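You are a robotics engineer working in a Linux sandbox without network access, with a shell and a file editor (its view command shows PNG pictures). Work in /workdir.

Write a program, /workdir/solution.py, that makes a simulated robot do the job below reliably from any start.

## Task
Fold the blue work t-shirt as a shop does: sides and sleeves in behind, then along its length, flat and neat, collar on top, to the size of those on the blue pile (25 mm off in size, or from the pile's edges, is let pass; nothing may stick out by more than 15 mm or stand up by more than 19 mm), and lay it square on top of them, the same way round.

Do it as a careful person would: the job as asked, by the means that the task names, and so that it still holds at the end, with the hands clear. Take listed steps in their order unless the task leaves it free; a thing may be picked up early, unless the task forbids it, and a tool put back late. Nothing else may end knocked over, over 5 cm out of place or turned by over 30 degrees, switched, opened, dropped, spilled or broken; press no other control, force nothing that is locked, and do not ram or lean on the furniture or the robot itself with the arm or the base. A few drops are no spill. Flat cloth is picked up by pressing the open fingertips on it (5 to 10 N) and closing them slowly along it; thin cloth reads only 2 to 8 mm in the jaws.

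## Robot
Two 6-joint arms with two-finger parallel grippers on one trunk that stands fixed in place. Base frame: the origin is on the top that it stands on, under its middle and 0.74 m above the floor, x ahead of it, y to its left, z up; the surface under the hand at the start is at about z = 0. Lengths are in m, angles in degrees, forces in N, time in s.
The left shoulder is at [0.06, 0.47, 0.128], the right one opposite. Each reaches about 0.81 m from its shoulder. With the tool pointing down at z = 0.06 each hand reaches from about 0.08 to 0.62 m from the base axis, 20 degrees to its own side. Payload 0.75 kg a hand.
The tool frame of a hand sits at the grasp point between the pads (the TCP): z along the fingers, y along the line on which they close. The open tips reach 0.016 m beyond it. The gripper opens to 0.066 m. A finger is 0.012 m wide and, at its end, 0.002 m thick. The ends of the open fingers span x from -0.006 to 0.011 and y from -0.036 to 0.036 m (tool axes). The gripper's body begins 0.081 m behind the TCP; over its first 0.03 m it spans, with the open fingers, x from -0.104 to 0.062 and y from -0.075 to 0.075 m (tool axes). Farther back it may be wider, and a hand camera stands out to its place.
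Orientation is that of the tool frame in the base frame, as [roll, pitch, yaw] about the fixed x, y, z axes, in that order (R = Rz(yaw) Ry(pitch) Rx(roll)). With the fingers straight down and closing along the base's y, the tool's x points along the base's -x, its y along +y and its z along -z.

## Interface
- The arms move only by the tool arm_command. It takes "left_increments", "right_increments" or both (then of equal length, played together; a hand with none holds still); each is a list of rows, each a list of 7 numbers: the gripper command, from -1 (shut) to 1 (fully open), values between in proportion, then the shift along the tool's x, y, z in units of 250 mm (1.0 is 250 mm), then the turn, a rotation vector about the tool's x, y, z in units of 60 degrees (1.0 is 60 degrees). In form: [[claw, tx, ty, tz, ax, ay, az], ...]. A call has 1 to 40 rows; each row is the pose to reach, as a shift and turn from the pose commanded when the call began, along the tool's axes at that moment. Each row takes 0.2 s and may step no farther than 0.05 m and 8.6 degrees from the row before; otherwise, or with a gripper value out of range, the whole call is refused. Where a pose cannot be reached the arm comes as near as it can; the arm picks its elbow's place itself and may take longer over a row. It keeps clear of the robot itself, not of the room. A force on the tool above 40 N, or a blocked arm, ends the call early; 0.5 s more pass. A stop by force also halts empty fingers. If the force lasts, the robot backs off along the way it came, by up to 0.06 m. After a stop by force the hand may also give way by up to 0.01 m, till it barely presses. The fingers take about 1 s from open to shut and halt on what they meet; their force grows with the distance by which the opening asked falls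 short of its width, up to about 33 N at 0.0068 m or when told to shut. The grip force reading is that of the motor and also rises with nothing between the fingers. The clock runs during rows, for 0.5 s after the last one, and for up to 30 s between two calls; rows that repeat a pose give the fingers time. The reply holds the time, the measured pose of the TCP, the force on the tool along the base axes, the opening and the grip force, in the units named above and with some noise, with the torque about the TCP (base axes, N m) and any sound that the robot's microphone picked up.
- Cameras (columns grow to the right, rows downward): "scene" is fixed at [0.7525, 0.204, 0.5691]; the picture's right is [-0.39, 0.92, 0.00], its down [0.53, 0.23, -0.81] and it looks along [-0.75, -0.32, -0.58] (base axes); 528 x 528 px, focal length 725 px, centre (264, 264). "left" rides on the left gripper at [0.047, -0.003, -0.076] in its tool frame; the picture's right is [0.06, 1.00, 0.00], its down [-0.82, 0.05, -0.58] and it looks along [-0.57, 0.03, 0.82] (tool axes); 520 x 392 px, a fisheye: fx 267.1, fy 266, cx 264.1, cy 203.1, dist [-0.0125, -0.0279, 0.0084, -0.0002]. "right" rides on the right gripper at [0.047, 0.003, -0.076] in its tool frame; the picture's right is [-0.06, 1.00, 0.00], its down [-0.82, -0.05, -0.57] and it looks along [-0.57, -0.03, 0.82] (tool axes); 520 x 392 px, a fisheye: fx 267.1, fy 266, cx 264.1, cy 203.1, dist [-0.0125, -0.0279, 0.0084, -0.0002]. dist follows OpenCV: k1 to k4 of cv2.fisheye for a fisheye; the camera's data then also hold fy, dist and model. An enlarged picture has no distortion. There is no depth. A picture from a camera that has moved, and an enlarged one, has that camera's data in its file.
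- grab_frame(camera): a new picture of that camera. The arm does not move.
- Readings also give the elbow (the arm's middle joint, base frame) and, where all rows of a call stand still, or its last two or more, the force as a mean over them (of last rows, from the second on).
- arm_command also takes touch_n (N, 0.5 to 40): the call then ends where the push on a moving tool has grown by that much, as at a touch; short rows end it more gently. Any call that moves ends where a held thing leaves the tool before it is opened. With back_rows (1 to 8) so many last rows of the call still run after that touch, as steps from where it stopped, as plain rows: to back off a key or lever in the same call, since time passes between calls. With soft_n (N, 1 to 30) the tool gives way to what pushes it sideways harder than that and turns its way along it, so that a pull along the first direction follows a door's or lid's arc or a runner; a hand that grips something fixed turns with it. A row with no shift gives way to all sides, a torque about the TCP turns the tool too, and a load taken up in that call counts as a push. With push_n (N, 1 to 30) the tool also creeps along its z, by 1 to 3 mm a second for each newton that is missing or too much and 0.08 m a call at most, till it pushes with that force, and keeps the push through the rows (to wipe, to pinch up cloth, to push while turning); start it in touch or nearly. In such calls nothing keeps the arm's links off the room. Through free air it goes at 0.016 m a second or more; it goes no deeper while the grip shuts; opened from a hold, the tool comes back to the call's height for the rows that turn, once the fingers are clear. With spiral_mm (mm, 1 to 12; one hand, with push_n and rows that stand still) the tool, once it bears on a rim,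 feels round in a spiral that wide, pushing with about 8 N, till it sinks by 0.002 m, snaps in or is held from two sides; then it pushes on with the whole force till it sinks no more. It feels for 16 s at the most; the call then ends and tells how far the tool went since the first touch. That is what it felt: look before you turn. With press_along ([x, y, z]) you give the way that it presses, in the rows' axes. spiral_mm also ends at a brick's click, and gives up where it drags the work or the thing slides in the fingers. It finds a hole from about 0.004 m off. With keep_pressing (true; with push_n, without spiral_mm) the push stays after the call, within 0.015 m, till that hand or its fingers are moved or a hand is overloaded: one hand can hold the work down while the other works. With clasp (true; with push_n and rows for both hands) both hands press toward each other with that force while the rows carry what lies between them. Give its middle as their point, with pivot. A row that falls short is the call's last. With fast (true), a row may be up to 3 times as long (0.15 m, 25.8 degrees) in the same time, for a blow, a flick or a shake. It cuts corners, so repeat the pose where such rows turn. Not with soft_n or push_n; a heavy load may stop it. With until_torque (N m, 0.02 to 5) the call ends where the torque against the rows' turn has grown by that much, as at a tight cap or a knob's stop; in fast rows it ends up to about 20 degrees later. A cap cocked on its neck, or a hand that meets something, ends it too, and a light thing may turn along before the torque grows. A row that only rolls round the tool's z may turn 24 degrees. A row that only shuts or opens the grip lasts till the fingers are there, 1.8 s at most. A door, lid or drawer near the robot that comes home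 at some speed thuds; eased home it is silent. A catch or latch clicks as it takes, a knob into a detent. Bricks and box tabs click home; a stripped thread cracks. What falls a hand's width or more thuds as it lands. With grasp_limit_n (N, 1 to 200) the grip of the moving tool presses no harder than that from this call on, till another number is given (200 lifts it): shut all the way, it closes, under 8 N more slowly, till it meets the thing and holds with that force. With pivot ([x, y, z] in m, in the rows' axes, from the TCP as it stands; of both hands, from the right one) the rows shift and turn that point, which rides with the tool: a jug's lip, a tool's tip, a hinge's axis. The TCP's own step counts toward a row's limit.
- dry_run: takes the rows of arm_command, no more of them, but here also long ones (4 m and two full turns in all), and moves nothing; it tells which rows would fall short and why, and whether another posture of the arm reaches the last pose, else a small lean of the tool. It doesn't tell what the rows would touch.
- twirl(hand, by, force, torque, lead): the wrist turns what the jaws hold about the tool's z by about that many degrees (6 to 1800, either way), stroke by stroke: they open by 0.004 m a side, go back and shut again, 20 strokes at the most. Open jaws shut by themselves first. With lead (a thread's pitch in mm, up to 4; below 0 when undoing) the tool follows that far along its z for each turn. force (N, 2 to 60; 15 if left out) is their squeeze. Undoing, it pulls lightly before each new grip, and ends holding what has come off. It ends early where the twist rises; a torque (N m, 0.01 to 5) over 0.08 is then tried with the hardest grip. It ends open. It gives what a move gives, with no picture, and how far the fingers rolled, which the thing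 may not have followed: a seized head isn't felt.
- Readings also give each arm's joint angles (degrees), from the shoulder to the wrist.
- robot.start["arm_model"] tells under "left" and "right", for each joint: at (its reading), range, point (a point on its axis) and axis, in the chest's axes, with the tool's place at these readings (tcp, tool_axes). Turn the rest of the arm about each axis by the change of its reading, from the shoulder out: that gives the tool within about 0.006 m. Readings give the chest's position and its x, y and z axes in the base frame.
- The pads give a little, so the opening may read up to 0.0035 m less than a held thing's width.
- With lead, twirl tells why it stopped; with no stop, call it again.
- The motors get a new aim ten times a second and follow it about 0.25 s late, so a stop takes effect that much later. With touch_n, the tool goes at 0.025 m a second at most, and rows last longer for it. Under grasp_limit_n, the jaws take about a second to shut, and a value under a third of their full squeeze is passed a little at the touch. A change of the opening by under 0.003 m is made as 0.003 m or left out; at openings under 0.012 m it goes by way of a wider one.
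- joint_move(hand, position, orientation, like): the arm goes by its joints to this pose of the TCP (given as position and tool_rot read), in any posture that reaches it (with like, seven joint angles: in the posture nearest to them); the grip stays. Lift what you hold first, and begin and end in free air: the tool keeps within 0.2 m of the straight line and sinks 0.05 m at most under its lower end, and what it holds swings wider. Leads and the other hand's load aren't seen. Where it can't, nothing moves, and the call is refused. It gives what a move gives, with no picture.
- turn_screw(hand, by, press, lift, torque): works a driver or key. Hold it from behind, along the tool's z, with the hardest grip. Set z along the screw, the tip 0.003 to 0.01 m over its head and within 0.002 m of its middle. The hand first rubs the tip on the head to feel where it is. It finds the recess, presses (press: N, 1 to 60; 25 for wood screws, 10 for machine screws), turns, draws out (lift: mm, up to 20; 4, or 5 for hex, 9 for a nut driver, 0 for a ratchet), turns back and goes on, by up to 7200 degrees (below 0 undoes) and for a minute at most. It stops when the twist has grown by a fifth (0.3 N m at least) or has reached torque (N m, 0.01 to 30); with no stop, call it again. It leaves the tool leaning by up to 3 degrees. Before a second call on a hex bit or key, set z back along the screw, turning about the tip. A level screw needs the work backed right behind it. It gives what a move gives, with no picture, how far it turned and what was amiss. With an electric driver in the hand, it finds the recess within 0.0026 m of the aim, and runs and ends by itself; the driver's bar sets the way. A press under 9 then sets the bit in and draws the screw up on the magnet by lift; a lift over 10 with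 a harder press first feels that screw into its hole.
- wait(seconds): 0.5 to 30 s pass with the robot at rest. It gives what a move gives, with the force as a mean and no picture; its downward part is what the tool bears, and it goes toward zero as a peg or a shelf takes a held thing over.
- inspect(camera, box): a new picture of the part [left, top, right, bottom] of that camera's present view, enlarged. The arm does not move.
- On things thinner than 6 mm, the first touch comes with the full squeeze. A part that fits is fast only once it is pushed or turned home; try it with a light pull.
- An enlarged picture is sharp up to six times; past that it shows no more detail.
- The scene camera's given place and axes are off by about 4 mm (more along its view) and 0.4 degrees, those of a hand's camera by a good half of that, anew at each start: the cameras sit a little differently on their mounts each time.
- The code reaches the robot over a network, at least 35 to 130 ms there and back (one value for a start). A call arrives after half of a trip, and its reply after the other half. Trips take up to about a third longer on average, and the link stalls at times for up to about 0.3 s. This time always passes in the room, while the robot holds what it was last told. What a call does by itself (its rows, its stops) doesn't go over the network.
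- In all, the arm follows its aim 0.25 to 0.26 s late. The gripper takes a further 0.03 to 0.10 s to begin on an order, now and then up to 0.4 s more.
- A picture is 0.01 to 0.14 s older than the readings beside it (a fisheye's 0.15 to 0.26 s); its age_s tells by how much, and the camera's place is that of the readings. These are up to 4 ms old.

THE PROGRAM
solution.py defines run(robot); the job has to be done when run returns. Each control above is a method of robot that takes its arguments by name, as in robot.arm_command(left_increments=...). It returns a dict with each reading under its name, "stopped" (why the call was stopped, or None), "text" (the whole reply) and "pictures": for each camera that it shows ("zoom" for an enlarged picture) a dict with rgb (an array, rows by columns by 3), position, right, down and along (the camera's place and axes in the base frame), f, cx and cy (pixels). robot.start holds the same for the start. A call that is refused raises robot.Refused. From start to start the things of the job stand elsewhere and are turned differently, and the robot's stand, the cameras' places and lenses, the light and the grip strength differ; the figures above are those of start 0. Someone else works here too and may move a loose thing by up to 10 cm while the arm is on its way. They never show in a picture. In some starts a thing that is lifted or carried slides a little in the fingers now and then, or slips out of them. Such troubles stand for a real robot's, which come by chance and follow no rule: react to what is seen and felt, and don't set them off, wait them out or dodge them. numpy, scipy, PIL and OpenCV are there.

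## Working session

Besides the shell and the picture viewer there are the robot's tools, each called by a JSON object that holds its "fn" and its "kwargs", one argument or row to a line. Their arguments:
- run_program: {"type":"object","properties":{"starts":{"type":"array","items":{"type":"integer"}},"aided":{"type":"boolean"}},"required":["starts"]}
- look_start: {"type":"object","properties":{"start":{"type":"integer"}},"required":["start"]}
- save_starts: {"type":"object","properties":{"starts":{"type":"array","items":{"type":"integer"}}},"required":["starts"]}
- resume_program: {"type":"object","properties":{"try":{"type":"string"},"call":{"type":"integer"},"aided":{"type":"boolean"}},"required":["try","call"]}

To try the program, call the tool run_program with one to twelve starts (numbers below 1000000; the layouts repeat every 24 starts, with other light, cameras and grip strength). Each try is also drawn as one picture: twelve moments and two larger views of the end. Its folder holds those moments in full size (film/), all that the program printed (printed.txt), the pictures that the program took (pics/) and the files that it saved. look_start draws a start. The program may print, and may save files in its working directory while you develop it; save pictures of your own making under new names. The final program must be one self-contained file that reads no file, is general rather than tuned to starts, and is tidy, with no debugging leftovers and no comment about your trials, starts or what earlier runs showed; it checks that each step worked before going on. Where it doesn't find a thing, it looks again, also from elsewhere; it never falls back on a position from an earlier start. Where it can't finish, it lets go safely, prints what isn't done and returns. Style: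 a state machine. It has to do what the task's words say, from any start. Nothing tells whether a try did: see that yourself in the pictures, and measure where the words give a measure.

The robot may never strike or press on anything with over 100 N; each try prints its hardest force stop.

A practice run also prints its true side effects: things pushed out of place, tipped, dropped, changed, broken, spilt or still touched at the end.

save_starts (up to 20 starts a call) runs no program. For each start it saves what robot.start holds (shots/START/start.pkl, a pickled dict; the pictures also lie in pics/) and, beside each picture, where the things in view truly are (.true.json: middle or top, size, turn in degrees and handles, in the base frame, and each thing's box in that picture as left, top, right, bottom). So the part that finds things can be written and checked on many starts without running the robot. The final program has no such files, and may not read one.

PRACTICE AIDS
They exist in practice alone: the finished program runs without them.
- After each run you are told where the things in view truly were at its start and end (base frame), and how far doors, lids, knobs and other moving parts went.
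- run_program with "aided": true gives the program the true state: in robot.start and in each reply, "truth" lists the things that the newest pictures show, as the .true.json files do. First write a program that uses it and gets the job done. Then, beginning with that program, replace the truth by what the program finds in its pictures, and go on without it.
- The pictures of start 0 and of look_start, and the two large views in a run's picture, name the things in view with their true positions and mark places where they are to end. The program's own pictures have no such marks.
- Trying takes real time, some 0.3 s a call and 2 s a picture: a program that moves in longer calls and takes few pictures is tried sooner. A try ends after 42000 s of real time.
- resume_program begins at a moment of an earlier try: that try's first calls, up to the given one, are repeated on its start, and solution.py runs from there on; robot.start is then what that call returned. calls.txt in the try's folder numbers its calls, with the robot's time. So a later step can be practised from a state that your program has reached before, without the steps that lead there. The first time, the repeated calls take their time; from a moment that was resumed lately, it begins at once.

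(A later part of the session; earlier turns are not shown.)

```bash
cd /workdir && cat dev/job.py
```

```text
from motion import *


# ----------------------------------------------------------------- looking

def area(x_range, y_range):
    return Grid(x_range, y_range, 0.025).xy.reshape(-1, 2)


def around(points, margin):
    return area(*zip(np.min(points, 0) - margin, np.max(points, 0) + margin))


class Scout:
    """Looks at parts of the table with the hand cameras."""

    SURVEY = ((0.27, 0.38, 0.33, 20, 0), (0.38, 0.22, 0.27, 75, 0), (0.24, 0.20, 0.32, -15, 0),
              (0.26, 0.22, 0.18, -50, 24), (0.42, 0.18, 0.20, -125, 0), (0.32, 0.23, 0.40, -100, 0),
              (0.44, 0.40, 0.26, -85, 0), (0.48, 0.40, 0.17, -150, 0), (0.32, 0.40, 0.40, -55, 0),
              (0.46, 0.40, 0.24, 100, 0))

    def __init__(self, hands):
        self.hands = hands
        self.y_range = -0.45, 0.45

    def survey(self, higher):
        """Views of the whole table from many postures of both arms."""
        views = []
        for x, y, z, yaw, lean in self.SURVEY:
            self.hands.move({hand: arm.reaching((x, -arm.sign * y, z + higher), -arm.sign * yaw, least=lean)
                             for hand, arm in self.hands.arm.items()}, rest=1, openings=dict.fromkeys(HANDS, OPEN))
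            views += [self.hands.look(hand) for hand in HANDS]
        return views

    def scan(self, points, height):
        """Views that show the points from nearly above, taken with the free hands side by side."""
        stands = [(hand, at(xy, height), yaw) for hand in self.hands.free() for arm in [self.hands.arm[hand]]
                  for xy in Grid((0.22, 0.53), (-0.6, 0.61), 0.06).xy.reshape(-1, 2) for yaw in (-90, -45, 0, 45, 90)
                  if self.y_range[0] < xy[1] < self.y_range[1] and xy[1] * arm.sign < 0.1 and arm.radius(xy) > 0.25
                  and arm.room(at(xy, height + 0.016), tool(yaw)) > 11]
        shown = np.array([self._shows(tip, yaw, points) for _, tip, yaw in stands])
        views, unseen = [], shown.any(0)
        while True:
            stop = {hand: (self.hands.tip(hand), None) for hand in HANDS if self.hands.holds(hand)}
            seconds = np.array([2 + max(norm(tip - self.hands.tip(hand)) / 0.24,
                                        abs(yaw - heading(-self.hands.pose(hand)[1][:, 0])) / 42)
                                for hand, tip, yaw in stands])
            looking = {}
            while len(stop) < len(HANDS):
                gain = (shown & unseen).sum(1) * [self._fits(hand, tip, stop) for hand, tip, _ in stands]
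                best = int((gain / seconds).argmax())
                if gain[best] <= 0.03 * len(points):
                    break
                hand, tip, yaw = stands[best]
                stop[hand] = looking[hand] = tip, tool(yaw)
                unseen &= ~shown[best]
            if not looking:
                return views
            aside = {hand: self.hands.parked(hand) for hand in HANDS
                     if hand not in stop and not self._fits(hand, self.hands.tip(hand), stop)}
            self.hands.move({**looking, **aside}, rest=1, openings=dict.fromkeys(looking, OPEN))
            views += [self.hands.look(hand) for hand in looking]

    def _fits(self, hand, tip, others):
        return hand not in others and all(self.hands.arm[hand].sign * (place[1] - tip[1]) > 0.29
                                          for place, _ in others.values())

    @staticmethod
    def _shows(tip, yaw, points):
        """The points that lie in the band beneath the camera or in the gap between the fingers."""
        ahead, aside = ((points - tip[:2] + 0.047 * direction(yaw)) @ rot_z(yaw)[:2, :2]).T / (tip[2] + 0.08)
        return (ahead > -0.07) & ((ahead < 0.42) & (np.abs(aside) < 0.85) | (ahead < 0.8) & (np.abs(aside) < 0.22))

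    def find(self, what, finder, points):
        """Runs a finder on views of the points; looks again from other heights and more widely."""
        for height, margin in ((0.29, 0), (0.33, 0.08), (0.22, 0.2)):
            found = finder(self.scan(around(points, margin) if margin else points, height))
            if found is not None:
                return found
        raise Failed(f"{what} was not found")


# --------------------------------------------------------------------- job

class Job:
    """The state machine. Each state does one step, checks it and returns the next state."""

    WORK_X, WORK_Y = (0.355, 0.375), 0.122
    INSET, TWIST, FIRM, TAUT, NARROWER, SPAN, LEAN = 0.055, 12, 16, 0.003, 0.022, 0.03, 22
    SWING = ((0.285, -0.03, 0.36, 0.8), (0.26, -0.01, 0.40, 0.64), (0.24, 0.0, 0.41, 0.44), (0.205, 0.02, 0.41, 0.22),
             (0.17, 0.05, 0.39, 0.0))

    def __init__(self, robot):
        self.hands = Hands(robot)
        self.arm = self.hands.arm
        self.scout = Scout(self.hands)
        self.pile = self.home = self.print_place = None
        self.shoulder = self.corner = self.heap = self.flat = self.strip = None
        self.retries, self.in_fingers = 0, 0.0
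        self.undone = ["folding the shirt and laying it on the pile"]

    def run(self):
        state, visits = self.survey, {}
        try:
            while state is not None:
                self.retries = visits[state] = visits.get(state, -1) + 1
                if self.retries > 3:
                    raise Failed(f"the step '{state.__name__}' did not work")
                note(self, state.__name__)
                state = state()
        except (Failed, self.hands.robot.Refused) as failure:
            print("Stopped:", failure)
            self.hands.let_go()
        self.hands.park(*HANDS)
        print("Not done: " + "; ".join(self.undone) if self.undone else "Done.")

    # States

    def survey(self):
        views = []
        for higher in (0.0, 0.03):
            views += self.scout.survey(higher)
            balance_colours(views)
            if Calibration(list(self.arm.values()), views).solve() >= 80:
                break
        self.home = self.pile = discover_pile(Chart(views, ON_PILE))
        top = self.pile and measure_top(views, self.pile, ON_PILE)
        if top is None:
            return self.survey
        self.print_place = top[1]
        chart = Chart(views, ON_TABLE)
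        table_end = right_end_of_table(chart)
        self.scout.y_range = table_end + 0.12, max(self.pile.centre[1] + 0.05, 0.45)
        if not self.read_heap(chart):
            self.scout.find("the shirt", lambda views: self.read_heap(Chart(views, ON_TABLE)),
                            area((0.15, 0.62), (table_end, self.pile.centre[1])))
        note(self, "pile", vars(self.pile), table_end)
        return self.slide_heap if self.arm[LEFT].radius(self.corner) > 0.73 else self.pick_up

    def slide_heap(self):
        """The right hand slides the heap's broad end to where the left one can reach its corner."""
        way = unit(self.arm[LEFT].shoulder[:2] - self.corner)
        shift = way * (self.arm[LEFT].radius(self.corner) - 0.68)
        start = self.corner + 0.05 * unit(way + self.heap.inward(self.corner))
        self.hands.make_way(RIGHT, [start, start + shift])
        self.hands.slide(RIGHT, start, start + shift)
        self.find_ends(self.shoulder + shift / 4, self.corner + shift)
        return self.slide_heap if self.arm[LEFT].radius(self.corner) > 0.74 else self.pick_up

    def pick_up(self):
        """Takes the shirt by a shoulder and the hem corner below it, and rests that corner on the pile."""
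        inward = self.heap.inward(self.shoulder)
        shoulder = self.shoulder + 0.012 * inward
        up_the_side = unit(self.heap.inward(self.corner) + 0.3 * unit(self.shoulder - self.corner))
        corner = self.corner + (0.021 + 0.008 * self.retries) * up_the_side
        grips = {LEFT: (corner, self.arm[LEFT].reaching(at(corner, 0), spare=26)[1]),
                 RIGHT: (shoulder, self.arm[RIGHT].reaching(at(shoulder, 0), heading(-inward))[1])}
        self.hands.pinch(grips, opening=0.046)
        too_thick = self.hands.opening(LEFT) > 0.007 and self.retries < 2
        if too_thick or not self.hands.lifts(self.both(at(corner - [0.03, 0], 0.15), at(shoulder - [0.03, 0], 0.15))):
            self.hands.release(*HANDS)
            self.find_ends(self.shoulder, self.corner)
            return self.pick_up
        rest = self.resting_place(self.pile)
        self.hands.carry({LEFT: self.arm[LEFT].reaching(at(rest - [0, 0.14], 0.27)), **self.escort(self.pile)},
                         {LEFT: self.arm[LEFT].reaching(at(rest - [0, 0.06], PILE_HEIGHT + 0.06))},
                         {LEFT: self.arm[LEFT].reaching(at(rest, PILE_HEIGHT + 0.012))})
        self.hands.grip({LEFT: 0.04})
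        self.hands.move({LEFT: self.arm[LEFT].reaching(at(rest + [0, 0.03], 0.14))})
        note(self, "rested")
        return self.fetch_pile

    def fetch_pile(self):
        """Pushes the pile, with the hem corner on it, to where both hands can reach over it."""
        self.undone.append("putting the pile back in its place")
        for _ in range(6):
            self.find_pile()
            ahead = self.pile.centre[1] - self.WORK_Y
            if ahead < 0.02 and abs(self.pile.heading) < 8 or ahead < 0.005:
                return self.take_corner
            goal = np.clip(self.pile.centre[0], *self.WORK_X), min(self.WORK_Y, self.pile.centre[1] - 0.025)
            self.push_pile(self.pile.moved(goal, 0), 0.022, self.escort)
            if not self.hands.holds(RIGHT):
                raise Failed("the shoulder was lost from the hand")
        raise Failed("the pile could not be pushed within reach")

    def take_corner(self):
        """The left hand takes the hem corner from the pile again."""
        expected = self.resting_place(self.pile) + [0.01, 0]
        self.corner = self.scout.find("the hem corner", lambda views: corner_on_pile(views, self.pile, expected),
                                      around([expected], 0.085))
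        self.in_fingers = 0.019 + 0.01 * self.retries
        spot = self.corner - [0, self.in_fingers]
        note(self, "spot", spot)
        self.hands.pinch({LEFT: (spot, self.arm[LEFT].reaching(at(spot, PILE_HEIGHT), spare=26)[1])},
                         floor=PILE_HEIGHT, opening=0.05)
        if self.hands.lifts({LEFT: self.arm[LEFT].reaching(at(spot + [0, 0.01], 0.12))}, least=0.00165):
            return self.spread
        self.hands.release(LEFT)
        return self.take_corner

    def spread(self):
        """Hangs the shirt from the shoulder and the hem corner, and lays it face up across the pile."""
        hem_y = max(self.pile.centre[1] + 0.275, 0.4)
        top_y = hem_y - SHOULDER_TO_CORNER + self.in_fingers - 0.014
        self.hands.carry(self.both((0.36, self.corner[1] + 0.03, 0.25), (0.4, top_y - 0.03, 0.45)),
                         self.both((0.45, hem_y, 0.57), (0.47, top_y, 0.55)),
                         self.both((0.55, hem_y, 0.56), (0.56, top_y, 0.52)), rest=2)
        note(self, "up")
        self.hands.carry(self.both((0.55, hem_y - 0.007, 0.487), (0.55, top_y, 0.435)),
                         self.both((0.225, hem_y - 0.01, 0.18), (0.26, top_y, 0.135)),
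                         self.both((0.208, hem_y - 0.007, 0.1), (0.243, top_y, 0.07)), step=0.04)
        self.hands.grip(dict.fromkeys(HANDS, 0.046))
        self.hands.move(self.both((0.24, hem_y + 0.02, 0.19), (0.26, top_y - 0.02, 0.18)))
        self.find_flat(area((0.28, 0.62), (top_y - 0.13, hem_y + 0.07)))
        return self.fold_sides

    def fold_sides(self):
        """Hangs the shirt along the far side's fold, then lays it back and forth so the near side goes under."""
        width = self.pile.width - self.NARROWER
        shoulder, hem = self.flat.fold_line(width)
        down = unit(hem - shoulder)
        shoulder, hem, yaw = shoulder + 0.015 * down, hem - 0.015 * down, heading(down)
        note(self, "side", shoulder, hem)
        self.hands.pinch({LEFT: (hem, self.arm[LEFT].reaching(at(hem, 0), yaw - 180, yaw - 180, spare=26)[1]),
                          RIGHT: (shoulder, self.arm[RIGHT].reaching(at(shoulder, 0), yaw, yaw)[1])}, opening=0.045)
        span, near = SHOULDER_TO_HEM - self.SPAN, 0.18
        hem_y = np.clip(self.pile.centre[1] + 0.07, 0.185, 0.215)

        def stop(x, z, left=(0.0, 0.0), slack=0.0, y=hem_y):
            return {LEFT: self.arm[LEFT].reaching((x + left[0], y - slack / 2, z + left[1]), -90),
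                    RIGHT: self.arm[RIGHT].reaching((x, y - span + slack / 2, z), 90)}

        if not self.hands.lifts(stop(0.45, 0.13, slack=0.03, y=hem[1]), step=0.04):
            self.hands.release(*HANDS)
            self.find_flat(around([shoulder, hem], 0.14))
            return self.fold_sides
        self.hands.carry(stop(0.39, 0.35, slack=0.01, y=hem[1] - 0.02), stop(0.37, 0.53, y=hem[1] - 0.07),
                         stop(0.37, 0.53), step=0.04, rest=2)
        note(self, "hang2")
        self.hands.carry(stop(0.37, 0.46, (0, 0.015)), stop(near, width + 0.016, (0.01, 0.013)), step=0.03, rest=2)
        note(self, "turn")
        far, on_pile = near + width + 0.001, (-0.005, PILE_HEIGHT)
        self.hands.carry(stop(near + 0.56 * width, 0.605 * width, (0, 0.025)), stop(far, 0.04, on_pile),
                         stop(far + 0.013, 0.014, on_pile, 0.025), step=0.03)
        self.hands.grip(dict.fromkeys(HANDS, 0.03))
        self.hands.move(stop(far + 0.025, 0.13, on_pile, 0.01))
        self.find_strip(area((0.15, 0.59), (hem_y - span - 0.08, self.pile.centre[1] + 0.19)))
        return self.take_fold

    def take_fold(self):
        """Pinches all layers of the strip near both ends of the fold across it."""
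        middle, across = self.cross_fold()
        half = self.strip.width / 2 - self.INSET
        note(self, "strip", vars(self.strip), vars(self.pile), middle)
        grips = {hand: (tip[:2], axes) for hand, (tip, axes) in self.pair(middle, half, across, 0.0).items()}
        self.hands.move(self.pair(middle, half + 0.02, across, 0.16))
        pressed = self.hands.pinch(grips, floor=ON_TABLE, opening=OPEN, force=13, firm=self.FIRM)
        self.hands.carry(self.pair(middle, half, across, 0.07), step=0.02)
        note(self, "lifted")
        self.in_fingers = 0.014
        if min(self.hands.opening(hand) for hand in HANDS) < 0.0052:
            self.hands.take_ridge(pressed)
            self.in_fingers = 0.042
        return self.lay_on_pile

    def lay_on_pile(self):
        """Hangs the strip from the fold, turns it, and draws it onto the pile with the collar trailing."""
        middle, across = self.cross_fold()
        half = norm((self.hands.tip(LEFT) - self.hands.tip(RIGHT))[:2]) / 2 + self.TAUT
        line = self.pile.heading + 90

        def over_pile(before_fold, z, trail=0, aside=0.0):
            return self.pair(self.pile.point(self.pile.length / 2 - before_fold, aside), half, line,
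                             PILE_HEIGHT + z, self.TWIST, trail)

        self.hands.carry(self.pair(middle, half - self.TAUT / 2, across, 0.15),
                         self.pair(middle + [-0.012, 0.01], half, across - 5, 0.27, self.TWIST / 2),
                         *(self.pair((x, y), half, line + (across - line) * left, z, self.TWIST)
                           for x, y, z, left in self.SWING),
                         over_pile(0.39, 0.33, 18, -0.03), over_pile(0.4, 0.313, 26), step=0.035, rest=2)
        note(self, "hang3")
        self.hands.carry(over_pile(0.4, 0.282, 28), over_pile(0.37, 0.25, 28), over_pile(0.205, 0.13, 4), step=0.03)
        note(self, "mid")
        self.hands.carry(over_pile(self.in_fingers + 0.018, 0.025), over_pile(self.in_fingers, 0.012),
                         step=0.03, rest=1)
        note(self, "down")
        self.hands.grip(dict.fromkeys(HANDS, 0.024))
        self.hands.move(over_pile(-0.015, 0.03), over_pile(-0.022, 0.05), over_pile(0.0, 0.1), step=0.03)
        note(self, "laid")
        return self.pat_down

    def pat_down(self):
        """Presses the fold and the side edges flat."""
        end, side = self.pile.length / 2 - 0.018, self.pile.width / 2 - 0.022
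        spots = [(end, side, -side / 3), (end, side / 3, -side)]
        spots += [(end - back, side, -side) for back in (0.08, 0.17, 0.26)]
        self.hands.pat([{hand: (tip[:2], axes) for hand, (tip, axes) in self.pair(
            self.pile.point(along, (left + right) / 2), (left - right) / 2, self.pile.heading + 90, 0.1).items()}
            for along, left, right in spots], PILE_HEIGHT + 0.014)
        self.hands.move(self.pair(self.pile.centre, 0.18, 90, 0.25))
        note(self, "patted")
        return self.check_fold

    def check_fold(self):
        """Measures how far the shirt goes beyond the pile, and how far its print lies from the one beneath."""
        beyond, centre = self.scout.find("the folded shirt", lambda views: measure_top(views, self.pile, ON_SHIRT),
                                         around(self.pile.corners(), 0.04))
        along, aside = centre - self.print_place
        print(f"The shirt goes {beyond * 1000:.0f} mm beyond the pile; its print lies {along * 1000:.0f} mm along "
              f"and {aside * 1000:.0f} mm aside from the one beneath.")
        if max(beyond, abs(along), abs(aside)) > TOLERANCE:
            self.undone.insert(1, "getting the shirt square on the pile")
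        del self.undone[0]
        return self.return_pile

    def return_pile(self):
        """Pushes the pile back to where it was."""
        steer = np.clip(heading(self.home.centre - self.pile.centre) - 88, -4, min(8, self.home.heading + 16))
        goal = self.clear_of_foot(self.home.moved(self.home.centre, steer))
        for _ in range(7):
            self.push_pile(goal, 0.04)
            self.find_pile(ON_SHIRT)
            if norm(self.pile.centre - self.home.centre) < 0.033 and abs(self.pile.heading - self.home.heading) < 22:
                note(self, "end")
                self.undone.pop()
                return None
        raise Failed("the pile could not be pushed back to its place")

    # Poses of the hands

    def both(self, left, right):
        return {LEFT: self.arm[LEFT].reaching(left), RIGHT: self.arm[RIGHT].reaching(right)}

    def cross_fold(self):
        """The middle and the heading of the fold across the strip."""
        return self.strip.point(self.pile.length / 2 + 0.018, 0), self.strip.heading + 90

    def pair(self, middle, half, line, z, twist=0.0, trail=0.0):
        """Both hands on a fold, leaning away from each other; they roll about it by `trail`, or as reach takes."""
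        rolls = [Rotation.from_rotvec(at(direction(line), 0) * roll, degrees=True).as_matrix()
                 for roll in sorted(range(-60 if middle[0] > 0.22 else -6, 61, 2), key=lambda roll: abs(roll - trail))]
        return {hand: self.arm[hand].first_in_reach(at(middle - half * direction(inward), z),
                                                    [roll @ tool(inward, tilt + twist, inward) for roll in rolls], 8)
                for hand, inward, tilt in ((LEFT, line - 180, 26), (RIGHT, line, self.LEAN))}

    @staticmethod
    def resting_place(pile):
        return pile.point(-0.04, 0.01)

    def escort(self, pile):
        """Where the right hand holds the shoulder, with some slack, while the hem corner rests on the pile."""
        corner = self.resting_place(pile)
        y = np.clip(corner[1] - 0.48, -0.4, 0.09)
        rise = np.sqrt(max((SHOULDER_TO_CORNER - 0.07) ** 2 - (corner[1] - y) ** 2, 0.01))
        return {RIGHT: self.arm[RIGHT].reaching((0.35, y, PILE_HEIGHT + min(rise, 0.36)))}

    def clear_of_foot(self, box):
        """The box, moved ahead as far as it takes to stay off the left arm's foot."""
        def room(box):
            whole = box.length / 2 + 0.03, box.width / 2 + 0.01
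            return norm(np.maximum(np.abs(box.own(self.arm[LEFT].shoulder[:2])) - whole, 0))

        while room(box) < min(room(self.home) + 0.01, 0.11):
            box = box.moved(box.centre + [0.002, 0], box.heading)
        return box

    def push_pile(self, goal, *how):
        """One push toward a goal, on a way that keeps clear of the left arm's foot."""
        way = goal.centre - self.pile.centre
        way *= min(1, Push.LONGEST / norm(way))
        for part in (0.4, 0.6, 0.8, 1.0):
            passing = goal.moved(self.pile.centre + way * part, self.pile.heading * (1 - part) + goal.heading * part)
            way[0] += (self.clear_of_foot(passing).centre[0] - passing.centre[0]) / part
        note(self, "push", self.pile.centre, self.pile.heading, self.pile.centre + way, goal.heading)
        self.pile = self.hands.push(self.pile, goal.moved(self.pile.centre + way, goal.heading), *how)
        note(self, "plan", self.pile.centre, self.pile.heading)

    # Finding things again

    def read_heap(self, chart):
        self.heap = largest_cloth(chart, self.pile)
        ends = self.heap and ends_of_heap(self.heap)
        if ends:
            self.shoulder, self.corner = ends
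        return ends

    def find_ends(self, shoulder, corner):
        def finder(views):
            heap = largest_cloth(Chart(views, ON_TABLE), self.pile)
            ends = heap and [nearest_corner(heap, point, 0.06) for point in (shoulder, corner)]
            return (heap, *ends) if ends and all(end is not None for end in ends) else None

        points = around([shoulder, corner], 0.1)
        self.heap, self.shoulder, self.corner = self.scout.find("the shirt's shoulder or corner", finder, points)

    def find_flat(self, points):
        def finder(views):
            outline = largest_cloth(Chart(views, ON_TABLE))
            flat = outline and FlatShirt(outline)
            return flat if flat and flat.is_spread() else None

        self.flat = self.scout.find("a spread shirt", finder, points)

    def find_strip(self, points):
        def finder(views):
            strip = find_strip(Chart(views, ON_TABLE), self.pile)
            if strip is not None:
                whole = Box(strip.point((NECK_TO_CORNER - strip.length) / 2, 0), strip.heading, NECK_TO_CORNER,
                            strip.width)
                self.pile = track_box(Chart(views, ON_PILE), self.pile, whole) or self.pile
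            return strip

        self.strip = self.scout.find("the shirt with its sides folded in", finder, points)
        self.pile = self.pile.moved(self.pile.point(0, -0.004), self.pile.heading + 1.5)  # its top shirt, after pushes

    def find_pile(self, height=ON_PILE):
        ends = [self.pile.point(along, left) for along in np.linspace(0.4, 1.15, 5) * self.pile.length / 2
                for left in np.linspace(-1.15, 1.15, 7) * self.pile.width / 2]
        self.pile = self.scout.find("the pile", lambda views: track_box(Chart(views, height), self.pile),
                                    np.array(ends))


def run(robot):
    Job(robot).run()
```

```bash
cd /workdir && cat dev/motion.py
```

```text
from find import *


# ------------------------------------------------------------------ motion

def claw_for(opening):
    return float(np.clip(opening / 0.033 - 1, -1, 1))


class Push:
    """One push on a long side that takes a flat box toward a goal: the place on it and where the box ends."""

    GYRATION, BALANCE, LONGEST = 0.03, -0.011, 0.3

    def __init__(self, box, goal, keep_from, share):
        self.box = box
        error = box.own(goal.centre)
        self.inward = inward = np.array([0.0, 1.0 if error[1] > 0 else -1.0])
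        tangent = np.array([-inward[1], 0.0])
        slant = np.clip(wrap(heading(error) - heading(inward)), -25, 25)
        way = direction(heading(inward) + slant)
        length = np.clip(error @ way, 0.025, self.LONGEST * share)
        depth, room = box.width / 2, (box.length / 2 - 0.055) * min(1, 2 * share)
        offsets = np.linspace(-room, room, 41)
        contacts = offsets[:, None] * tangent - (depth + 0.008) * inward + [self.BALANCE, 0]
        arms = -(offsets + depth * np.tan(np.radians(slant))) * np.cos(np.radians(slant))
        turns = np.degrees(arms * length / self.GYRATION)
        turns[turns * slant > 0] *= np.interp(abs(slant), (12, 20), (1, 1.6))  # it turns readily into a slanted push
        cramped = np.linalg.norm(box.centre + contacts @ box.axes().T - keep_from, axis=1) < 0.23
        best = (np.abs(turns - wrap(goal.heading - box.heading)) + 100 * cramped).argmin()
        self.slip = np.array([length * np.clip(0.5 * way[0] - 0.06, -0.14, 0.1), 0])
        self.contact = contacts[best] - self.slip / 2
        self.end = box.moved(box.point(*(way * length)), box.heading + turns[best])

    def path(self, clear=0.0, sag=0.0):
        """Places and headings of the finger tips from just outside the box on; they slip along it as they go."""
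        return [(at(box.point(*(self.contact + beside)), z), box.heading + heading(self.inward))
                for box, beside, z in ((self.box, -clear * self.inward, 0.011), (self.box, 0, 0.012),
                                       (self.end, self.slip + 0.01 * self.inward, 0.012 + sag))]


class Hands:
    """Moves the hands through true poses, and takes their pictures."""

    STEP, TURN = 0.048, 8.4
    PARKED = np.array([0.32, 0.42, 0.3])

    def __init__(self, robot):
        self.robot, self.reading = robot, robot.start
        self.arm = {hand: Arm(hand, robot.start) for hand in HANDS}
        self.aim = {hand: self._read(hand) for hand in HANDS}
        for hand, (place, axes) in self.aim.items():
            if np.abs(axes - tool(0)).max() < 0.025:  # a hand that is told to point down sags a little
                self.aim[hand] = place, tool(0)
        self.claw = {hand: claw_for(self.opening(hand)) for hand in HANDS}

    def _read(self, hand):
        turn = Rotation.from_euler("xyz", self.reading[hand + "_tool_rot"], degrees=True)
        return np.array(self.reading[hand + "_position"]), turn.as_matrix()

    def pose(self, hand):
        arm = self.arm[hand]
        return arm.corrected(arm.joints(self.reading), *self._read(hand))

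    def tip(self, hand):
        place, axes = self.pose(hand)
        return place + tip_offset(axes)

    def yaw(self, hand):
        return heading(self.pose(hand)[1][:, 1]) - 90

    def lag(self, hand):
        """How far the tool rests from its command."""
        return self._read(hand)[0] - self.aim[hand][0]

    def opening(self, hand):
        return self.reading[hand + "_gripper_width"]

    def look(self, hand):
        reply = self.robot.grab_frame(camera=hand)
        return View(self.arm[hand], reply["pictures"][hand], self.reading)

    def move(self, *stops, step=STEP, rest=0, openings=None):
        """Each stop maps hands to (place of the tips, axes). Returns why it ended early, or None."""
        for hand, opening in (openings or {}).items():
            self.claw[hand] = claw_for(opening)
        hands = [hand for hand in HANDS if any(hand in stop for stop in stops)]
        here, rows = {hand: self.aim[hand] for hand in hands}, []
        for stop in stops:
            there = dict(here)
            for hand, (tip, axes) in stop.items():
                there[hand] = self.arm[hand].motor_pose(tip - tip_offset(axes), axes)
            for row in self._between(here, there, step):
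                row = {hand: self.arm[hand].within_reach(*row[hand]) for hand in hands}
                rows += self._straight(here, row, step)
                here = row
        return self._play(rows + [here] * rest)

    def grip(self, openings):
        for hand, opening in openings.items():
            self.claw[hand] = claw_for(opening)
        return self._play([{hand: self.aim[hand] for hand in openings}])

    def holds(self, hand):
        return self.claw[hand] < -0.95 and self.opening(hand) > 0.0012

    def free(self):
        return [hand for hand in HANDS if not self.holds(hand)]

    def parked(self, hand):
        return self.PARKED * [1, -self.arm[hand].sign, 1], tool(0)

    def park(self, *hands):
        self.move({hand: self.parked(hand) for hand in hands})

    def make_way(self, hand, places):
        """Parks the other hand if it is free and near any of the places."""
        other = LEFT if hand == RIGHT else RIGHT
        apart = min(self.arm[hand].sign * (self.tip(other)[1] - place[1]) for place in places)
        if apart < 0.3 and not self.holds(other):
            self.park(other)

    def rise(self, *hands, by=0.12):
        self.move({hand: self.arm[hand].reaching(self.tip(hand) + [0, 0, by], self.yaw(hand)) for hand in hands})

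    def let_go(self):
        """Lowers what the hands hold, opens them and lifts them clear."""
        holding = [hand for hand in HANDS if self.holds(hand)]
        if holding:
            self.move({hand: self.arm[hand].reaching(np.minimum(self.tip(hand), [0.45, 1, 0.11]), self.yaw(hand))
                       for hand in holding}, step=0.03)
            self.grip(dict.fromkeys(holding, OPEN))
        self.rise(*HANDS)

    def hover(self, spots, floor, opening, come_in=0.11):
        """Brings the tips over their spots, each (xy, axes); returns how far they rest from there."""
        self.move(*({hand: self.arm[hand].leaning_out(at(xy, floor + height), axes)
                     for hand, (xy, axes) in spots.items()} for height in (come_in, 0.07)),
                  {hand: (at(xy, floor + 0.025), axes) for hand, (xy, axes) in spots.items()},
                  openings=dict.fromkeys(spots, opening))
        return {hand: self.tip(hand) - at(xy, floor + 0.025) for hand, (xy, _) in spots.items()}

    def give(self, hand, xy, force):
        """How far below a surface the tips must be sent to press on it with a force."""
        return force * max(self.arm[hand].radius(xy) ** 2 / 350, 0.0003) - 0.002

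    def pinch(self, grips, floor=0.0, opening=0.045, force=8, firm=0):
        """Presses the open tips on the cloth and shuts them; returns the poses that just bring them there."""
        off = self.hover(grips, floor, opening)
        note(self, "hover")
        asked = dict.fromkeys(grips, force)
        for _ in range(4):
            self.move({hand: (at(xy, floor - self.give(hand, xy, asked[hand])) - off[hand], axes)
                       for hand, (xy, axes) in grips.items()}, step=0.02)
            missing = {hand: max(firm - self.reading[hand + "_wrist_force"][2], 0) for hand in grips}
            if not firm or max(missing.values()) < 1.5:
                break
            asked = {hand: asked[hand] + min(missing[hand], 12) for hand in grips}
        self.grip(dict.fromkeys(grips, 0))
        return {hand: (at(xy, self.tip(hand)[2]) - off[hand], axes) for hand, (xy, axes) in grips.items()}

    def lifts(self, stop, least=0.0012, **how):
        """Lifts what was just pinched; if a hand has too little of it, all is set down again."""
        down = {hand: (self.tip(hand) + [0, 0, 0.012], self.pose(hand)[1]) for hand in stop}
        if min(map(self.opening, stop)) > least:
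            if not self.move(stop, **how) and min(map(self.opening, stop)) > least:
                return True
            self.move(down, step=0.025)
        return False

    def release(self, *hands):
        self.grip(dict.fromkeys(hands, 0.046))
        self.rise(*hands, by=0.15)

    def take_ridge(self, pressed):
        """Lets the ridge of lifted cloth stand, with the layers that have risen into it, and takes all of it."""
        def over(height):
            return {hand: self.arm[hand].leaning_out(tip + [0, 0, height], axes) for hand, (tip, axes) in pressed.items()}

        self.move(over(0.085), over(0.028), step=0.015)
        self.grip(dict.fromkeys(pressed, 0.06))
        note(self, "ridge")
        self.move(over(0.004), step=0.012)
        self.grip(dict.fromkeys(pressed, 0))
        note(self, "regrip")

    def carry(self, *stops, **how):
        stopped = self.move(*stops, **how)
        if stopped:
            raise Failed(f"a hand did not get where it was sent ({stopped})")
        if not all(self.holds(hand) for hand in stops[0]):
            raise Failed("the shirt slipped from a hand")

    def slide(self, hand, start, end):
        """Presses on cloth and slides it over the table."""
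        axes = self.arm[hand].reaching(at(max(start, end, key=self.arm[hand].radius), 0), spare=26)[1]
        off = self.hover({hand: (start, axes)}, 0.006, 0.04)[hand]
        self.move(*({hand: (at(xy, 0.006 - self.give(hand, xy, 5)) - off, axes)} for xy in (start, end)), step=0.02)
        self.move({hand: (at(end, 0.07), axes)})
        self.rise(hand, by=0.18)

    def push(self, box, goal, clear, escort=lambda box: {}):
        """Pushes a box low on its side with open finger tips; `escort` moves the other hand along with it."""
        for share in (1.0, 0.8, 0.6, 0.4, 0.25):
            push = Push(box, goal, self.arm[LEFT].shoulder[:2], share)
            near_wall = push.inward[1] < 0 and push.path(clear)[0][0][1] > self.arm[LEFT].shoulder[1] - 0.05
            sag = 0.007 if push.inward[1] > 0 else np.interp(push.end.centre[1], (0.0, 0.15), (-0.002, 0.003))
            ways = {hand: [self.arm[hand].reaching(tip, yaw, yaw, 0 if near_wall else 22)
                           for tip, yaw in push.path(clear, sag)] for hand in self.free()}
            room = {hand: min(self.arm[hand].room(tip + [0, 0, up] - tip_offset(axes), axes)
                              for tip, axes in way for up in (0, 0.04)) for hand, way in ways.items()}
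            hand = max(room, key=room.get)
            if room[hand] > 12 and (share < 0.5 or abs(push.end.heading - goal.heading) < 4):
                break
        way = ways[hand]
        self.make_way(hand, [tip for tip, _ in way])
        off = self.hover({hand: (way[0][0][:2], way[0][1])}, way[0][0][2], OPEN, 0.14)[hand]
        note(self, "hover")
        stopped = self.move(*({hand: (tip - off, axes), **escort(where)}
                              for (tip, axes), where in zip(way, (box, box, push.end))), step=0.018, rest=1)
        tip, axes = self.tip(hand), self.pose(hand)[1]
        back = tip[:2] - clear * direction(push.path()[-1][1])
        self.move(*({hand: self.arm[hand].leaning_out(at(back, z), axes)} for z in (0.02, 0.09, 0.16)))
        return box.moved(box.centre + (tip - way[1][0])[:2], box.heading) if stopped else push.end

    def pat(self, stops, floor, force=9):
        """Presses the tips down at one set of spots, each (xy, axes), after another."""
        off = self.hover(stops[0], floor + 0.02, 0.024)
        self.move(*({hand: (at(xy, floor + (0.04 if lifted else -self.give(hand, xy, force))) - off[hand], axes)
                     for hand, (xy, axes) in spots.items()} for spots in stops for lifted in (1, 0, 0, 1)))

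    def _between(self, here, there, step):
        """Rows along straight lines; a wide swing of a joint goes by way of its middle."""
        joints = {hand: (self.arm[hand].inverse(*here[hand]), self.arm[hand].inverse(*there[hand])) for hand in here}
        if any(np.abs(a - b).max() > 130 or np.trace(here[hand][1].T @ there[hand][1]) < -0.3
               for hand, (a, b) in joints.items()):
            half = {hand: ((here[hand][0] + there[hand][0]) / 2, self.arm[hand].forward((a + b) / 2)[1])
                    for hand, (a, b) in joints.items()}
            return self._straight(here, half, step) + self._straight(half, there, step)
        return self._straight(here, there, step)

    def _straight(self, here, there, step):
        shift = {hand: there[hand][0] - here[hand][0] for hand in here}
        turn = {hand: Rotation.from_matrix(here[hand][1].T @ there[hand][1]).as_rotvec() for hand in here}
        count = int(max(max(norm(shift[hand]) / step, np.degrees(norm(turn[hand])) / self.TURN) for hand in here)) + 1
        return [{hand: (here[hand][0] + shift[hand] * part,
                        here[hand][1] @ Rotation.from_rotvec(turn[hand] * part).as_matrix()) for hand in here}
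                for part in np.arange(1, count + 1) / count]

    def _play(self, rows):
        """Sends rows; after one that falls short it goes on from where the hands are."""
        detours = 0
        while rows:
            self._send(rows[:40])
            hands = list(rows[0])
            short = "out of reach" in self.reading["text"] and any(norm(self.lag(hand)) > 0.025 for hand in hands)
            if not short and not self.reading["stopped"]:
                rows = rows[40:]
                continue
            here = {hand: self._read(hand) for hand in hands}
            self.aim.update(here)
            done = np.argmin([sum(norm(row[hand][0] - here[hand][0]) for hand in hands) for row in rows])
            rows, detours = rows[done + 2:], detours + 1
            if self.reading["stopped"] or not rows or detours > 4:
                return self.reading["stopped"] or "out of reach"
            rows = self._straight(here, rows[0], self.STEP) + rows[1:]
        return None

    def _send(self, rows):
        increments = {}
        for hand in rows[0]:
            place, axes = self.aim[hand]
            increments[hand + "_increments"] = [
                [self.claw[hand], *(axes.T @ (row[hand][0] - place) / 0.25).tolist(),
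                 *(Rotation.from_matrix(axes.T @ row[hand][1]).as_rotvec(degrees=True) / 60).tolist()]
                for row in rows]
        self.reading = self.robot.arm_command(**increments)
        self.aim.update(rows[-1])
```

```bash
cd /workdir && cat dev/find.py
```

```text
from core import *


# ----------------------------------------------------------------- finding

class Failed(Exception):
    """A step did not work."""


class Outline:
    """A closed outline, counter-clockwise and with evenly spaced points."""

    SPACING = 0.002

    def __init__(self, grid, mask):
        self.grid, self.mask = grid, mask
        contour = max(cv2.findContours(mask.astype(np.uint8), cv2.RETR_EXTERNAL, cv2.CHAIN_APPROX_NONE)[0], key=len)
        points = gaussian_filter1d(grid.to_world(contour[:, 0]), 1.5, axis=0, mode="wrap")
        if cv2.contourArea(points.astype(np.float32), True) < 0:
            points = points[::-1]
        run = np.r_[0, np.cumsum(np.linalg.norm(np.diff(points, axis=0), axis=1))]
        self.points = np.column_stack([np.interp(np.arange(0, run[-1], self.SPACING), run, part) for part in points.T])
        self.cells = grid.xy[mask]

    def turning(self, reach):
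        """By how many degrees the outline turns at each point; corners are above zero, notches below."""
        steps = int(reach / self.SPACING)
        before = self.points - np.roll(self.points, steps, 0)
        return wrap(heading(np.roll(before, -steps, 0).T) - heading(before.T))

    def corners(self, least, reach=0.024):
        turning = self.turning(reach)
        peaks = turning == maximum_filter1d(turning, int(reach / self.SPACING) * 2 + 1, mode="wrap")
        return np.flatnonzero(peaks & (turning > least))

    def cloth_round(self, point, radius):
        return self.cells[np.linalg.norm(self.cells - point, axis=1) < radius]

    def inward(self, point, radius=0.04):
        return unit(self.cloth_round(point, radius).mean(0) - point)

    def bay(self):
        """The index of the deepest point of the largest hollow, and those of the ends of its mouth."""
        pixels = np.rint(self.points * 1e4).astype(np.int32)
        hull = np.sort(cv2.convexHull(pixels, returnPoints=False).ravel())
        best = 0, 0, 0, 0
        for first, last in zip(hull, np.r_[hull[1:], hull[0] + len(pixels)]):
            span = np.arange(first, last + 1) % len(pixels)
            inward = direction(heading(self.points[span[-1]] - self.points[first]) + 90)
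            depth = (self.points[span] - self.points[first]) @ inward
            best = max(best, (depth.max(), span[depth.argmax()], first, span[-1]))
        return best[1:]


def patches(mask, least_cells):
    """The connected parts of a mask without their holes, the largest first."""
    contours = cv2.findContours(mask.astype(np.uint8), cv2.RETR_EXTERNAL, cv2.CHAIN_APPROX_NONE)[0]
    return [cv2.drawContours(np.zeros(mask.shape, np.uint8), [contour], -1, 1, -1) > 0
            for contour in sorted(contours, key=cv2.contourArea, reverse=True)
            if cv2.contourArea(contour) >= least_cells]


class Box:
    """A rectangle on the table; its heading runs along its length, from the collar to the fold."""

    def __init__(self, centre, heading, length, width):
        self.centre, self.heading, self.length, self.width = np.array(centre, float), heading, length, width

    def axes(self):
        return rot_z(self.heading)[:2, :2]

    def point(self, along, left):
        return self.centre + self.axes() @ [along, left]

    def own(self, xy):
        return (xy - self.centre) @ self.axes()

    def gap(self, xy):
        """How far points lie outside; below zero they are inside."""
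        return (np.abs(self.own(xy)) - [self.length / 2, self.width / 2]).max(-1)

    def corners(self):
        return np.array([self.point(i * self.length / 2, j * self.width / 2) for i in (-1, 1) for j in (-1, 1)])

    def moved(self, centre, heading):
        return Box(centre, heading, self.length, self.width)


def reach_of_cloth(chart, mask, starts, way, span):
    """How far the cloth goes from each start in one direction; nan where its edge is not seen."""
    steps = np.arange(0, span, 0.001)
    rays = starts[:, None] + steps[:, None] * way
    first = chart.grid.sample(mask, rays).argmin(1)
    beyond = starts + (steps[first] + 0.004)[:, None] * way
    return np.where((first > 0) & chart.grid.sample(chart.seen, beyond), steps[first] - 0.0005, np.nan)


def edge_offsets(chart, mask, box, side, slack=0.035):
    """Along one side of a box, given as its outward normal: the places, and the cloth's edge from the centre."""
    normal, tangent = np.array(side), np.array([-side[1], side[0]])
    half = np.array([box.length, box.width]) / 2
    places = np.linspace(-0.75, 0.92 if side[1] else 0.75, 41 + 20 * abs(side[1])) * abs(half @ tangent)
    places = np.sort(places * (tangent[0] or 1))
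    depth = abs(half @ normal) - slack
    starts = box.centre + (places[:, None] * tangent + depth * normal) @ box.axes().T
    offsets = depth + reach_of_cloth(chart, mask, starts, box.axes() @ normal, 2 * slack)
    return places[~np.isnan(offsets)], offsets[~np.isnan(offsets)]


FOLD, COLLAR, LEFT_SIDE, RIGHT_SIDE = (1, 0), (-1, 0), (0, 1), (0, -1)


def fit_box(chart, mask, box, resize):
    """Settles a box on the edges of a folded shirt that are in view; None if they are too few."""
    for slack in (0.04, 0.025, 0.02):
        edges = {side: edge_offsets(chart, mask, box, side, slack) for side in (FOLD, LEFT_SIDE, RIGHT_SIDE)}
        edges = {side: edge for side, edge in edges.items() if len(edge[0]) >= (14 if resize or side == FOLD else 4)}
        if FOLD not in edges or len(edges) < (3 if resize else 2):
            return None
        slopes = [np.median((offsets[len(places) // 2:][:len(places) // 2] - offsets[:len(places) // 2])
                            / (places[len(places) // 2:][:len(places) // 2] - places[:len(places) // 2]))
                  for places, offsets in edges.values()]
        slope = np.average(slopes, weights=[np.ptp(places) ** 2 for places, _ in edges.values()])
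        far = {side: np.median(offsets - slope * places) for side, (places, offsets) in edges.items()}
        length, width = box.length, box.width
        if resize:
            collar = edge_offsets(chart, mask, box, COLLAR, 0.05)[1]
            if len(collar) < 14:
                return None
            length, width = far[FOLD] + np.percentile(collar, 92), far[LEFT_SIDE] + far[RIGHT_SIDE]
        left = np.mean([side[1] * (far[side] - width / 2) for side in far if side != FOLD])
        box = Box(box.point(far[FOLD] - length / 2, left), box.heading - np.degrees(slope), length, width)
    return box


def filled(mask):
    return np.any([np.zeros_like(mask)] + patches(mask, 500), axis=0)


def discover_pile(chart):
    """The pile is the broadest patch of cloth; of its two ends the collar's is the uneven one."""
    mask = filled(chart.cloth())
    depth = cv2.distanceTransform(mask.astype(np.uint8), cv2.DIST_L2, 5)
    if depth.max() * chart.grid.cell < 0.1:
        return None
    spine = patches(depth > 0.8 * depth.max(), 1)[0]
    corners = cv2.boxPoints(cv2.minAreaRect(chart.grid.xy[spine].astype(np.float32)))
    across, along = sorted((corners[1] - corners[0], corners[2] - corners[1]), key=norm)
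    rim = 1.6 * depth.max() * chart.grid.cell
    box = Box(corners.mean(0), heading(along), norm(along) + rim, norm(across) + rim)
    ends = [edge_offsets(chart, mask, box, side, 0.05) for side in (FOLD, COLLAR)]
    if min(len(places) for places, _ in ends) < 14:
        return None
    uneven = [np.std(offsets - np.polyval(np.polyfit(places, offsets, 1), places)) for places, offsets in ends]
    return fit_box(chart, mask, box.moved(box.centre, wrap(box.heading + 180 * (uneven[0] > uneven[1]))), True)


def track_box(chart, box, cover=None, shift=0.12, turn=24):
    """Finds a known folded shirt again near where it is expected, by the half with the fold."""
    mask = filled(chart.cloth())
    worth = np.where(mask, 1.0, np.where(chart.seen, -1.0, 0.0))
    if cover is not None:
        worth[cover.gap(chart.grid.xy) < 0.008] = 0
    ring = [(1, j) for j in np.linspace(-0.85, 0.85, 13)] + [(i, j) for i in np.linspace(0.2, 0.9, 5) for j in (-1, 1)]
    half = np.array([box.length, box.width]) / 2
    steps = np.arange(-shift, shift + 0.001, 0.008)
    shifts = np.stack(np.meshgrid(steps, steps), -1).reshape(-1, 1, 2)
    best = -np.inf, None
    for change in np.arange(-turn, turn + 1, 3):
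        trial = box.moved(box.centre, box.heading + change)
        inner, outer = (chart.grid.sample(worth, box.centre + shifts + (ring * (half + rim)) @ trial.axes().T).mean(1)
                        for rim in (-0.014, 0.014))
        score = 2 * inner - outer - 0.5 * np.linalg.norm(shifts[:, 0], axis=1) - 0.001 * abs(change)
        if score.max() > best[0]:
            best = score.max(), trial.moved(box.centre + shifts[score.argmax(), 0], trial.heading)
    return fit_box(chart, mask, best[1], False) if best[0] > 1.5 else None


def measure_top(views, pile, z):
    """How far the cloth goes beyond the pile's widest points, and where on the pile its print lies."""
    chart = Chart(views, z)
    cloth = [patch for patch in patches(chart.cloth(), 5000) if chart.grid.sample(patch, pile.centre)]
    face = Chart(views, z + 0.01)
    printed = face.seen & (face.share < 0.5) & (pile.gap(face.grid.xy) < -0.04)
    if not cloth or printed.sum() < 500:
        return None
    return pile.gap(chart.grid.xy[cloth[0]]).max() - 0.005, pile.own(face.grid.xy[printed].mean(0))


def right_end_of_table(chart):
    """Going right from the middle, the y at which the light table top ends."""
    x, y = chart.grid.xy[:, 0, 0], chart.grid.xy[0, :, 1]
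    ended = (chart.dark | ~chart.seen)[(x > 0.25) & (x < 0.55)].mean(0) > 0.6
    return y[ended & (y < -0.3)].max(initial=y[0])


def largest_cloth(chart, beside=None):
    """The outline of the largest patch of cloth, leaving out what lies within a box."""
    mask = chart.cloth() if beside is None else chart.cloth() & (beside.gap(chart.grid.xy) > 0.014)
    found = patches(grow(shrink(mask, 3), 3), 5000)
    return Outline(chart.grid, found[0]) if found else None


def ends_of_heap(heap):
    """The shoulder and the hem corner of one side of a shirt that was dropped in a curved heap.

    The shoulder is the tip of the narrow end. From there round the inside of the curve, the hem
    corner is the first corner of the broad end.
    """
    deepest, *mouth = heap.bay()
    narrow = min(mouth, key=lambda end: len(heap.cloth_round(heap.points[end], 0.16)))
    way = 1 if narrow == mouth[0] else -1
    count, corners = len(heap.points), heap.corners(42)
    corners = corners[heap.turning(0.05)[corners] > 42]
    if not len(corners):
        return None
    shoulder = min(corners, key=lambda corner: norm(heap.points[corner] - heap.points[narrow]))
    hem = min(corners, key=lambda corner: way * (corner - deepest) % count)
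    return (heap.points[shoulder], heap.points[hem]) if shoulder != hem else None


def nearest_corner(outline, point, within):
    corners = outline.points[outline.corners(45)]
    distances = np.linalg.norm(corners - point, axis=1)
    return corners[distances.argmin()] if (distances < within).any() else None


def unlike_pile(views, pile, grid):
    """From 0 to 1, how much darker and duller than the pile's bare left part its top looks; prints don't count."""
    along, left = pile.own(grid.xy).transpose(2, 0, 1)
    bare = (np.abs(along + 0.05) < 0.06) & (np.abs(left - 0.06) < 0.032)
    total, count = np.zeros((2, *bare.shape), np.float32)
    for view in views:
        rgb, valid = view.from_above(grid, PILE_HEIGHT)
        rgb, valid = cv2.GaussianBlur(rgb.astype(np.float32), (0, 0), 1.2), shrink(valid, 2)
        if (valid & bare).sum() > 500:
            hue = (rgb[..., 1] - rgb[..., 0]) / np.maximum(rgb[..., 2] - rgb[..., 0], 5)
            redder, darker, duller = (np.median(part[valid & bare]) - part
                                      for part in (hue, np.log(rgb.sum(-1) + 1), blueness(rgb)))
            plain = valid & (pile.gap(grid.xy) < -0.02) & ~grow((darker < -0.2) & (duller > 0.09), 3)
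            total += plain * (redder / 0.04 + np.maximum(darker, 0) / 0.35 + duller / 0.1)
            count += plain
    return np.clip(total / (count + 1e-6) - 0.3, 0, 1)


def corner_on_pile(views, pile, expected):
    """The tip of a wedge of cloth that lies on the pile from the right."""
    grid = Grid(*zip(pile.centre - 0.2, pile.centre + 0.2), 0.002)
    cloth = unlike_pile(views, pile, grid)
    offsets = Grid((-0.04, 0.041), (-0.04, 0.041), grid.cell).xy.transpose(2, 0, 1)
    near, scores = np.hypot(*offsets) < 0.04, []
    for way in (-120, -95, -70):
        wedge = near & (np.abs(wrap(heading(offsets) - pile.heading - way)) < 45)
        scores.append(cv2.filter2D(cloth, -1, wedge / wedge.sum() - (near ^ wedge) / (near ^ wedge).sum()))
    score = np.max(scores, 0) - (((grid.xy - expected) / [0.3, 0.17]) ** 2).sum(-1)
    return grid.xy[np.unravel_index(score.argmax(), score.shape)] + [0.005, -0.013] if score.max() > 0.45 else None


class FlatShirt:
    """A shirt that lies face up across the table, hem to the left, with its far half spread."""

    def __init__(self, outline):
        self.outline, points = outline, outline.points
        self.corner = int((points @ direction(45)).argmax())
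        hem = self.walk(self.corner, 0.02, 0.2)
        self.down = direction(heading(hem[-1] - hem[0]) - 90)
        self.hem_bow = np.ptp(hem @ self.down)
        side = np.roll(np.arange(len(points)), -self.corner - 1)[::-1]
        from_hem = (points[self.corner] - points) @ self.down
        far_half = np.abs((points - points[self.corner]) @ direction(heading(self.down) + 90)) < 0.3
        peaks = side[((from_hem == maximum_filter1d(from_hem, 31, mode="wrap")) & (outline.turning(0.02) > 20)
                      & (from_hem > from_hem[far_half].max() - 0.025))[side]]
        self.neck = int(peaks[0]) if len(peaks) else None

    def walk(self, start, first, last):
        """The outline's points between two distances from one of them, counter-clockwise."""
        steps = np.arange(round(first / Outline.SPACING), round(last / Outline.SPACING) + 1)
        return self.outline.points[(start + steps) % len(self.outline.points)]

    def is_spread(self):
        return (self.neck is not None and self.hem_bow < 0.025 and abs(heading(self.down) - 90) < 30
                and 0.88 < norm(np.subtract(*self.outline.points[[self.neck, self.corner]])) / NECK_TO_CORNER < 1.06)

    def fold_line(self, width):
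        """Where the far side's fold meets the shoulder and the hem."""
        shoulder = self.walk(self.neck, 0, 1.1 * (width / 2 - NECK_WIDTH / 2))[-1]
        return shoulder, self.walk(self.corner, 0, HEM_WIDTH / 2 - width / 2 + 0.006)[-1]


def find_strip(chart, pile):
    """A shirt with its sides folded in and its hem on the pile, as a box that starts at the collar."""
    outline = largest_cloth(chart)
    if outline is None:
        return None
    top = outline.points[:, 1].min()
    levels = np.arange(top + 0.07, pile.corners()[:, 1].min() - 0.025, 0.005)
    middle = np.column_stack([np.full(len(levels), np.median(outline.cells[:, 0])), levels])
    far, near = (reach_of_cloth(chart, outline.mask, middle, [way, 0], 0.25) for way in (1, -1))
    seen = ~np.isnan(far + near)
    if seen.sum() < 35:
        return None
    line = np.polyfit(levels[seen], (middle[:, 0] + (far - near) / 2)[seen], 1)
    down, origin = unit([line[0], 1]), np.array([np.polyval(line, top), top])
    along = (outline.points - origin) @ down
    return Box(origin + down * (along.min() + pile.length / 2), heading(down), pile.length,
               float(np.median((far + near)[seen][-15:]) * down[1]))
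```

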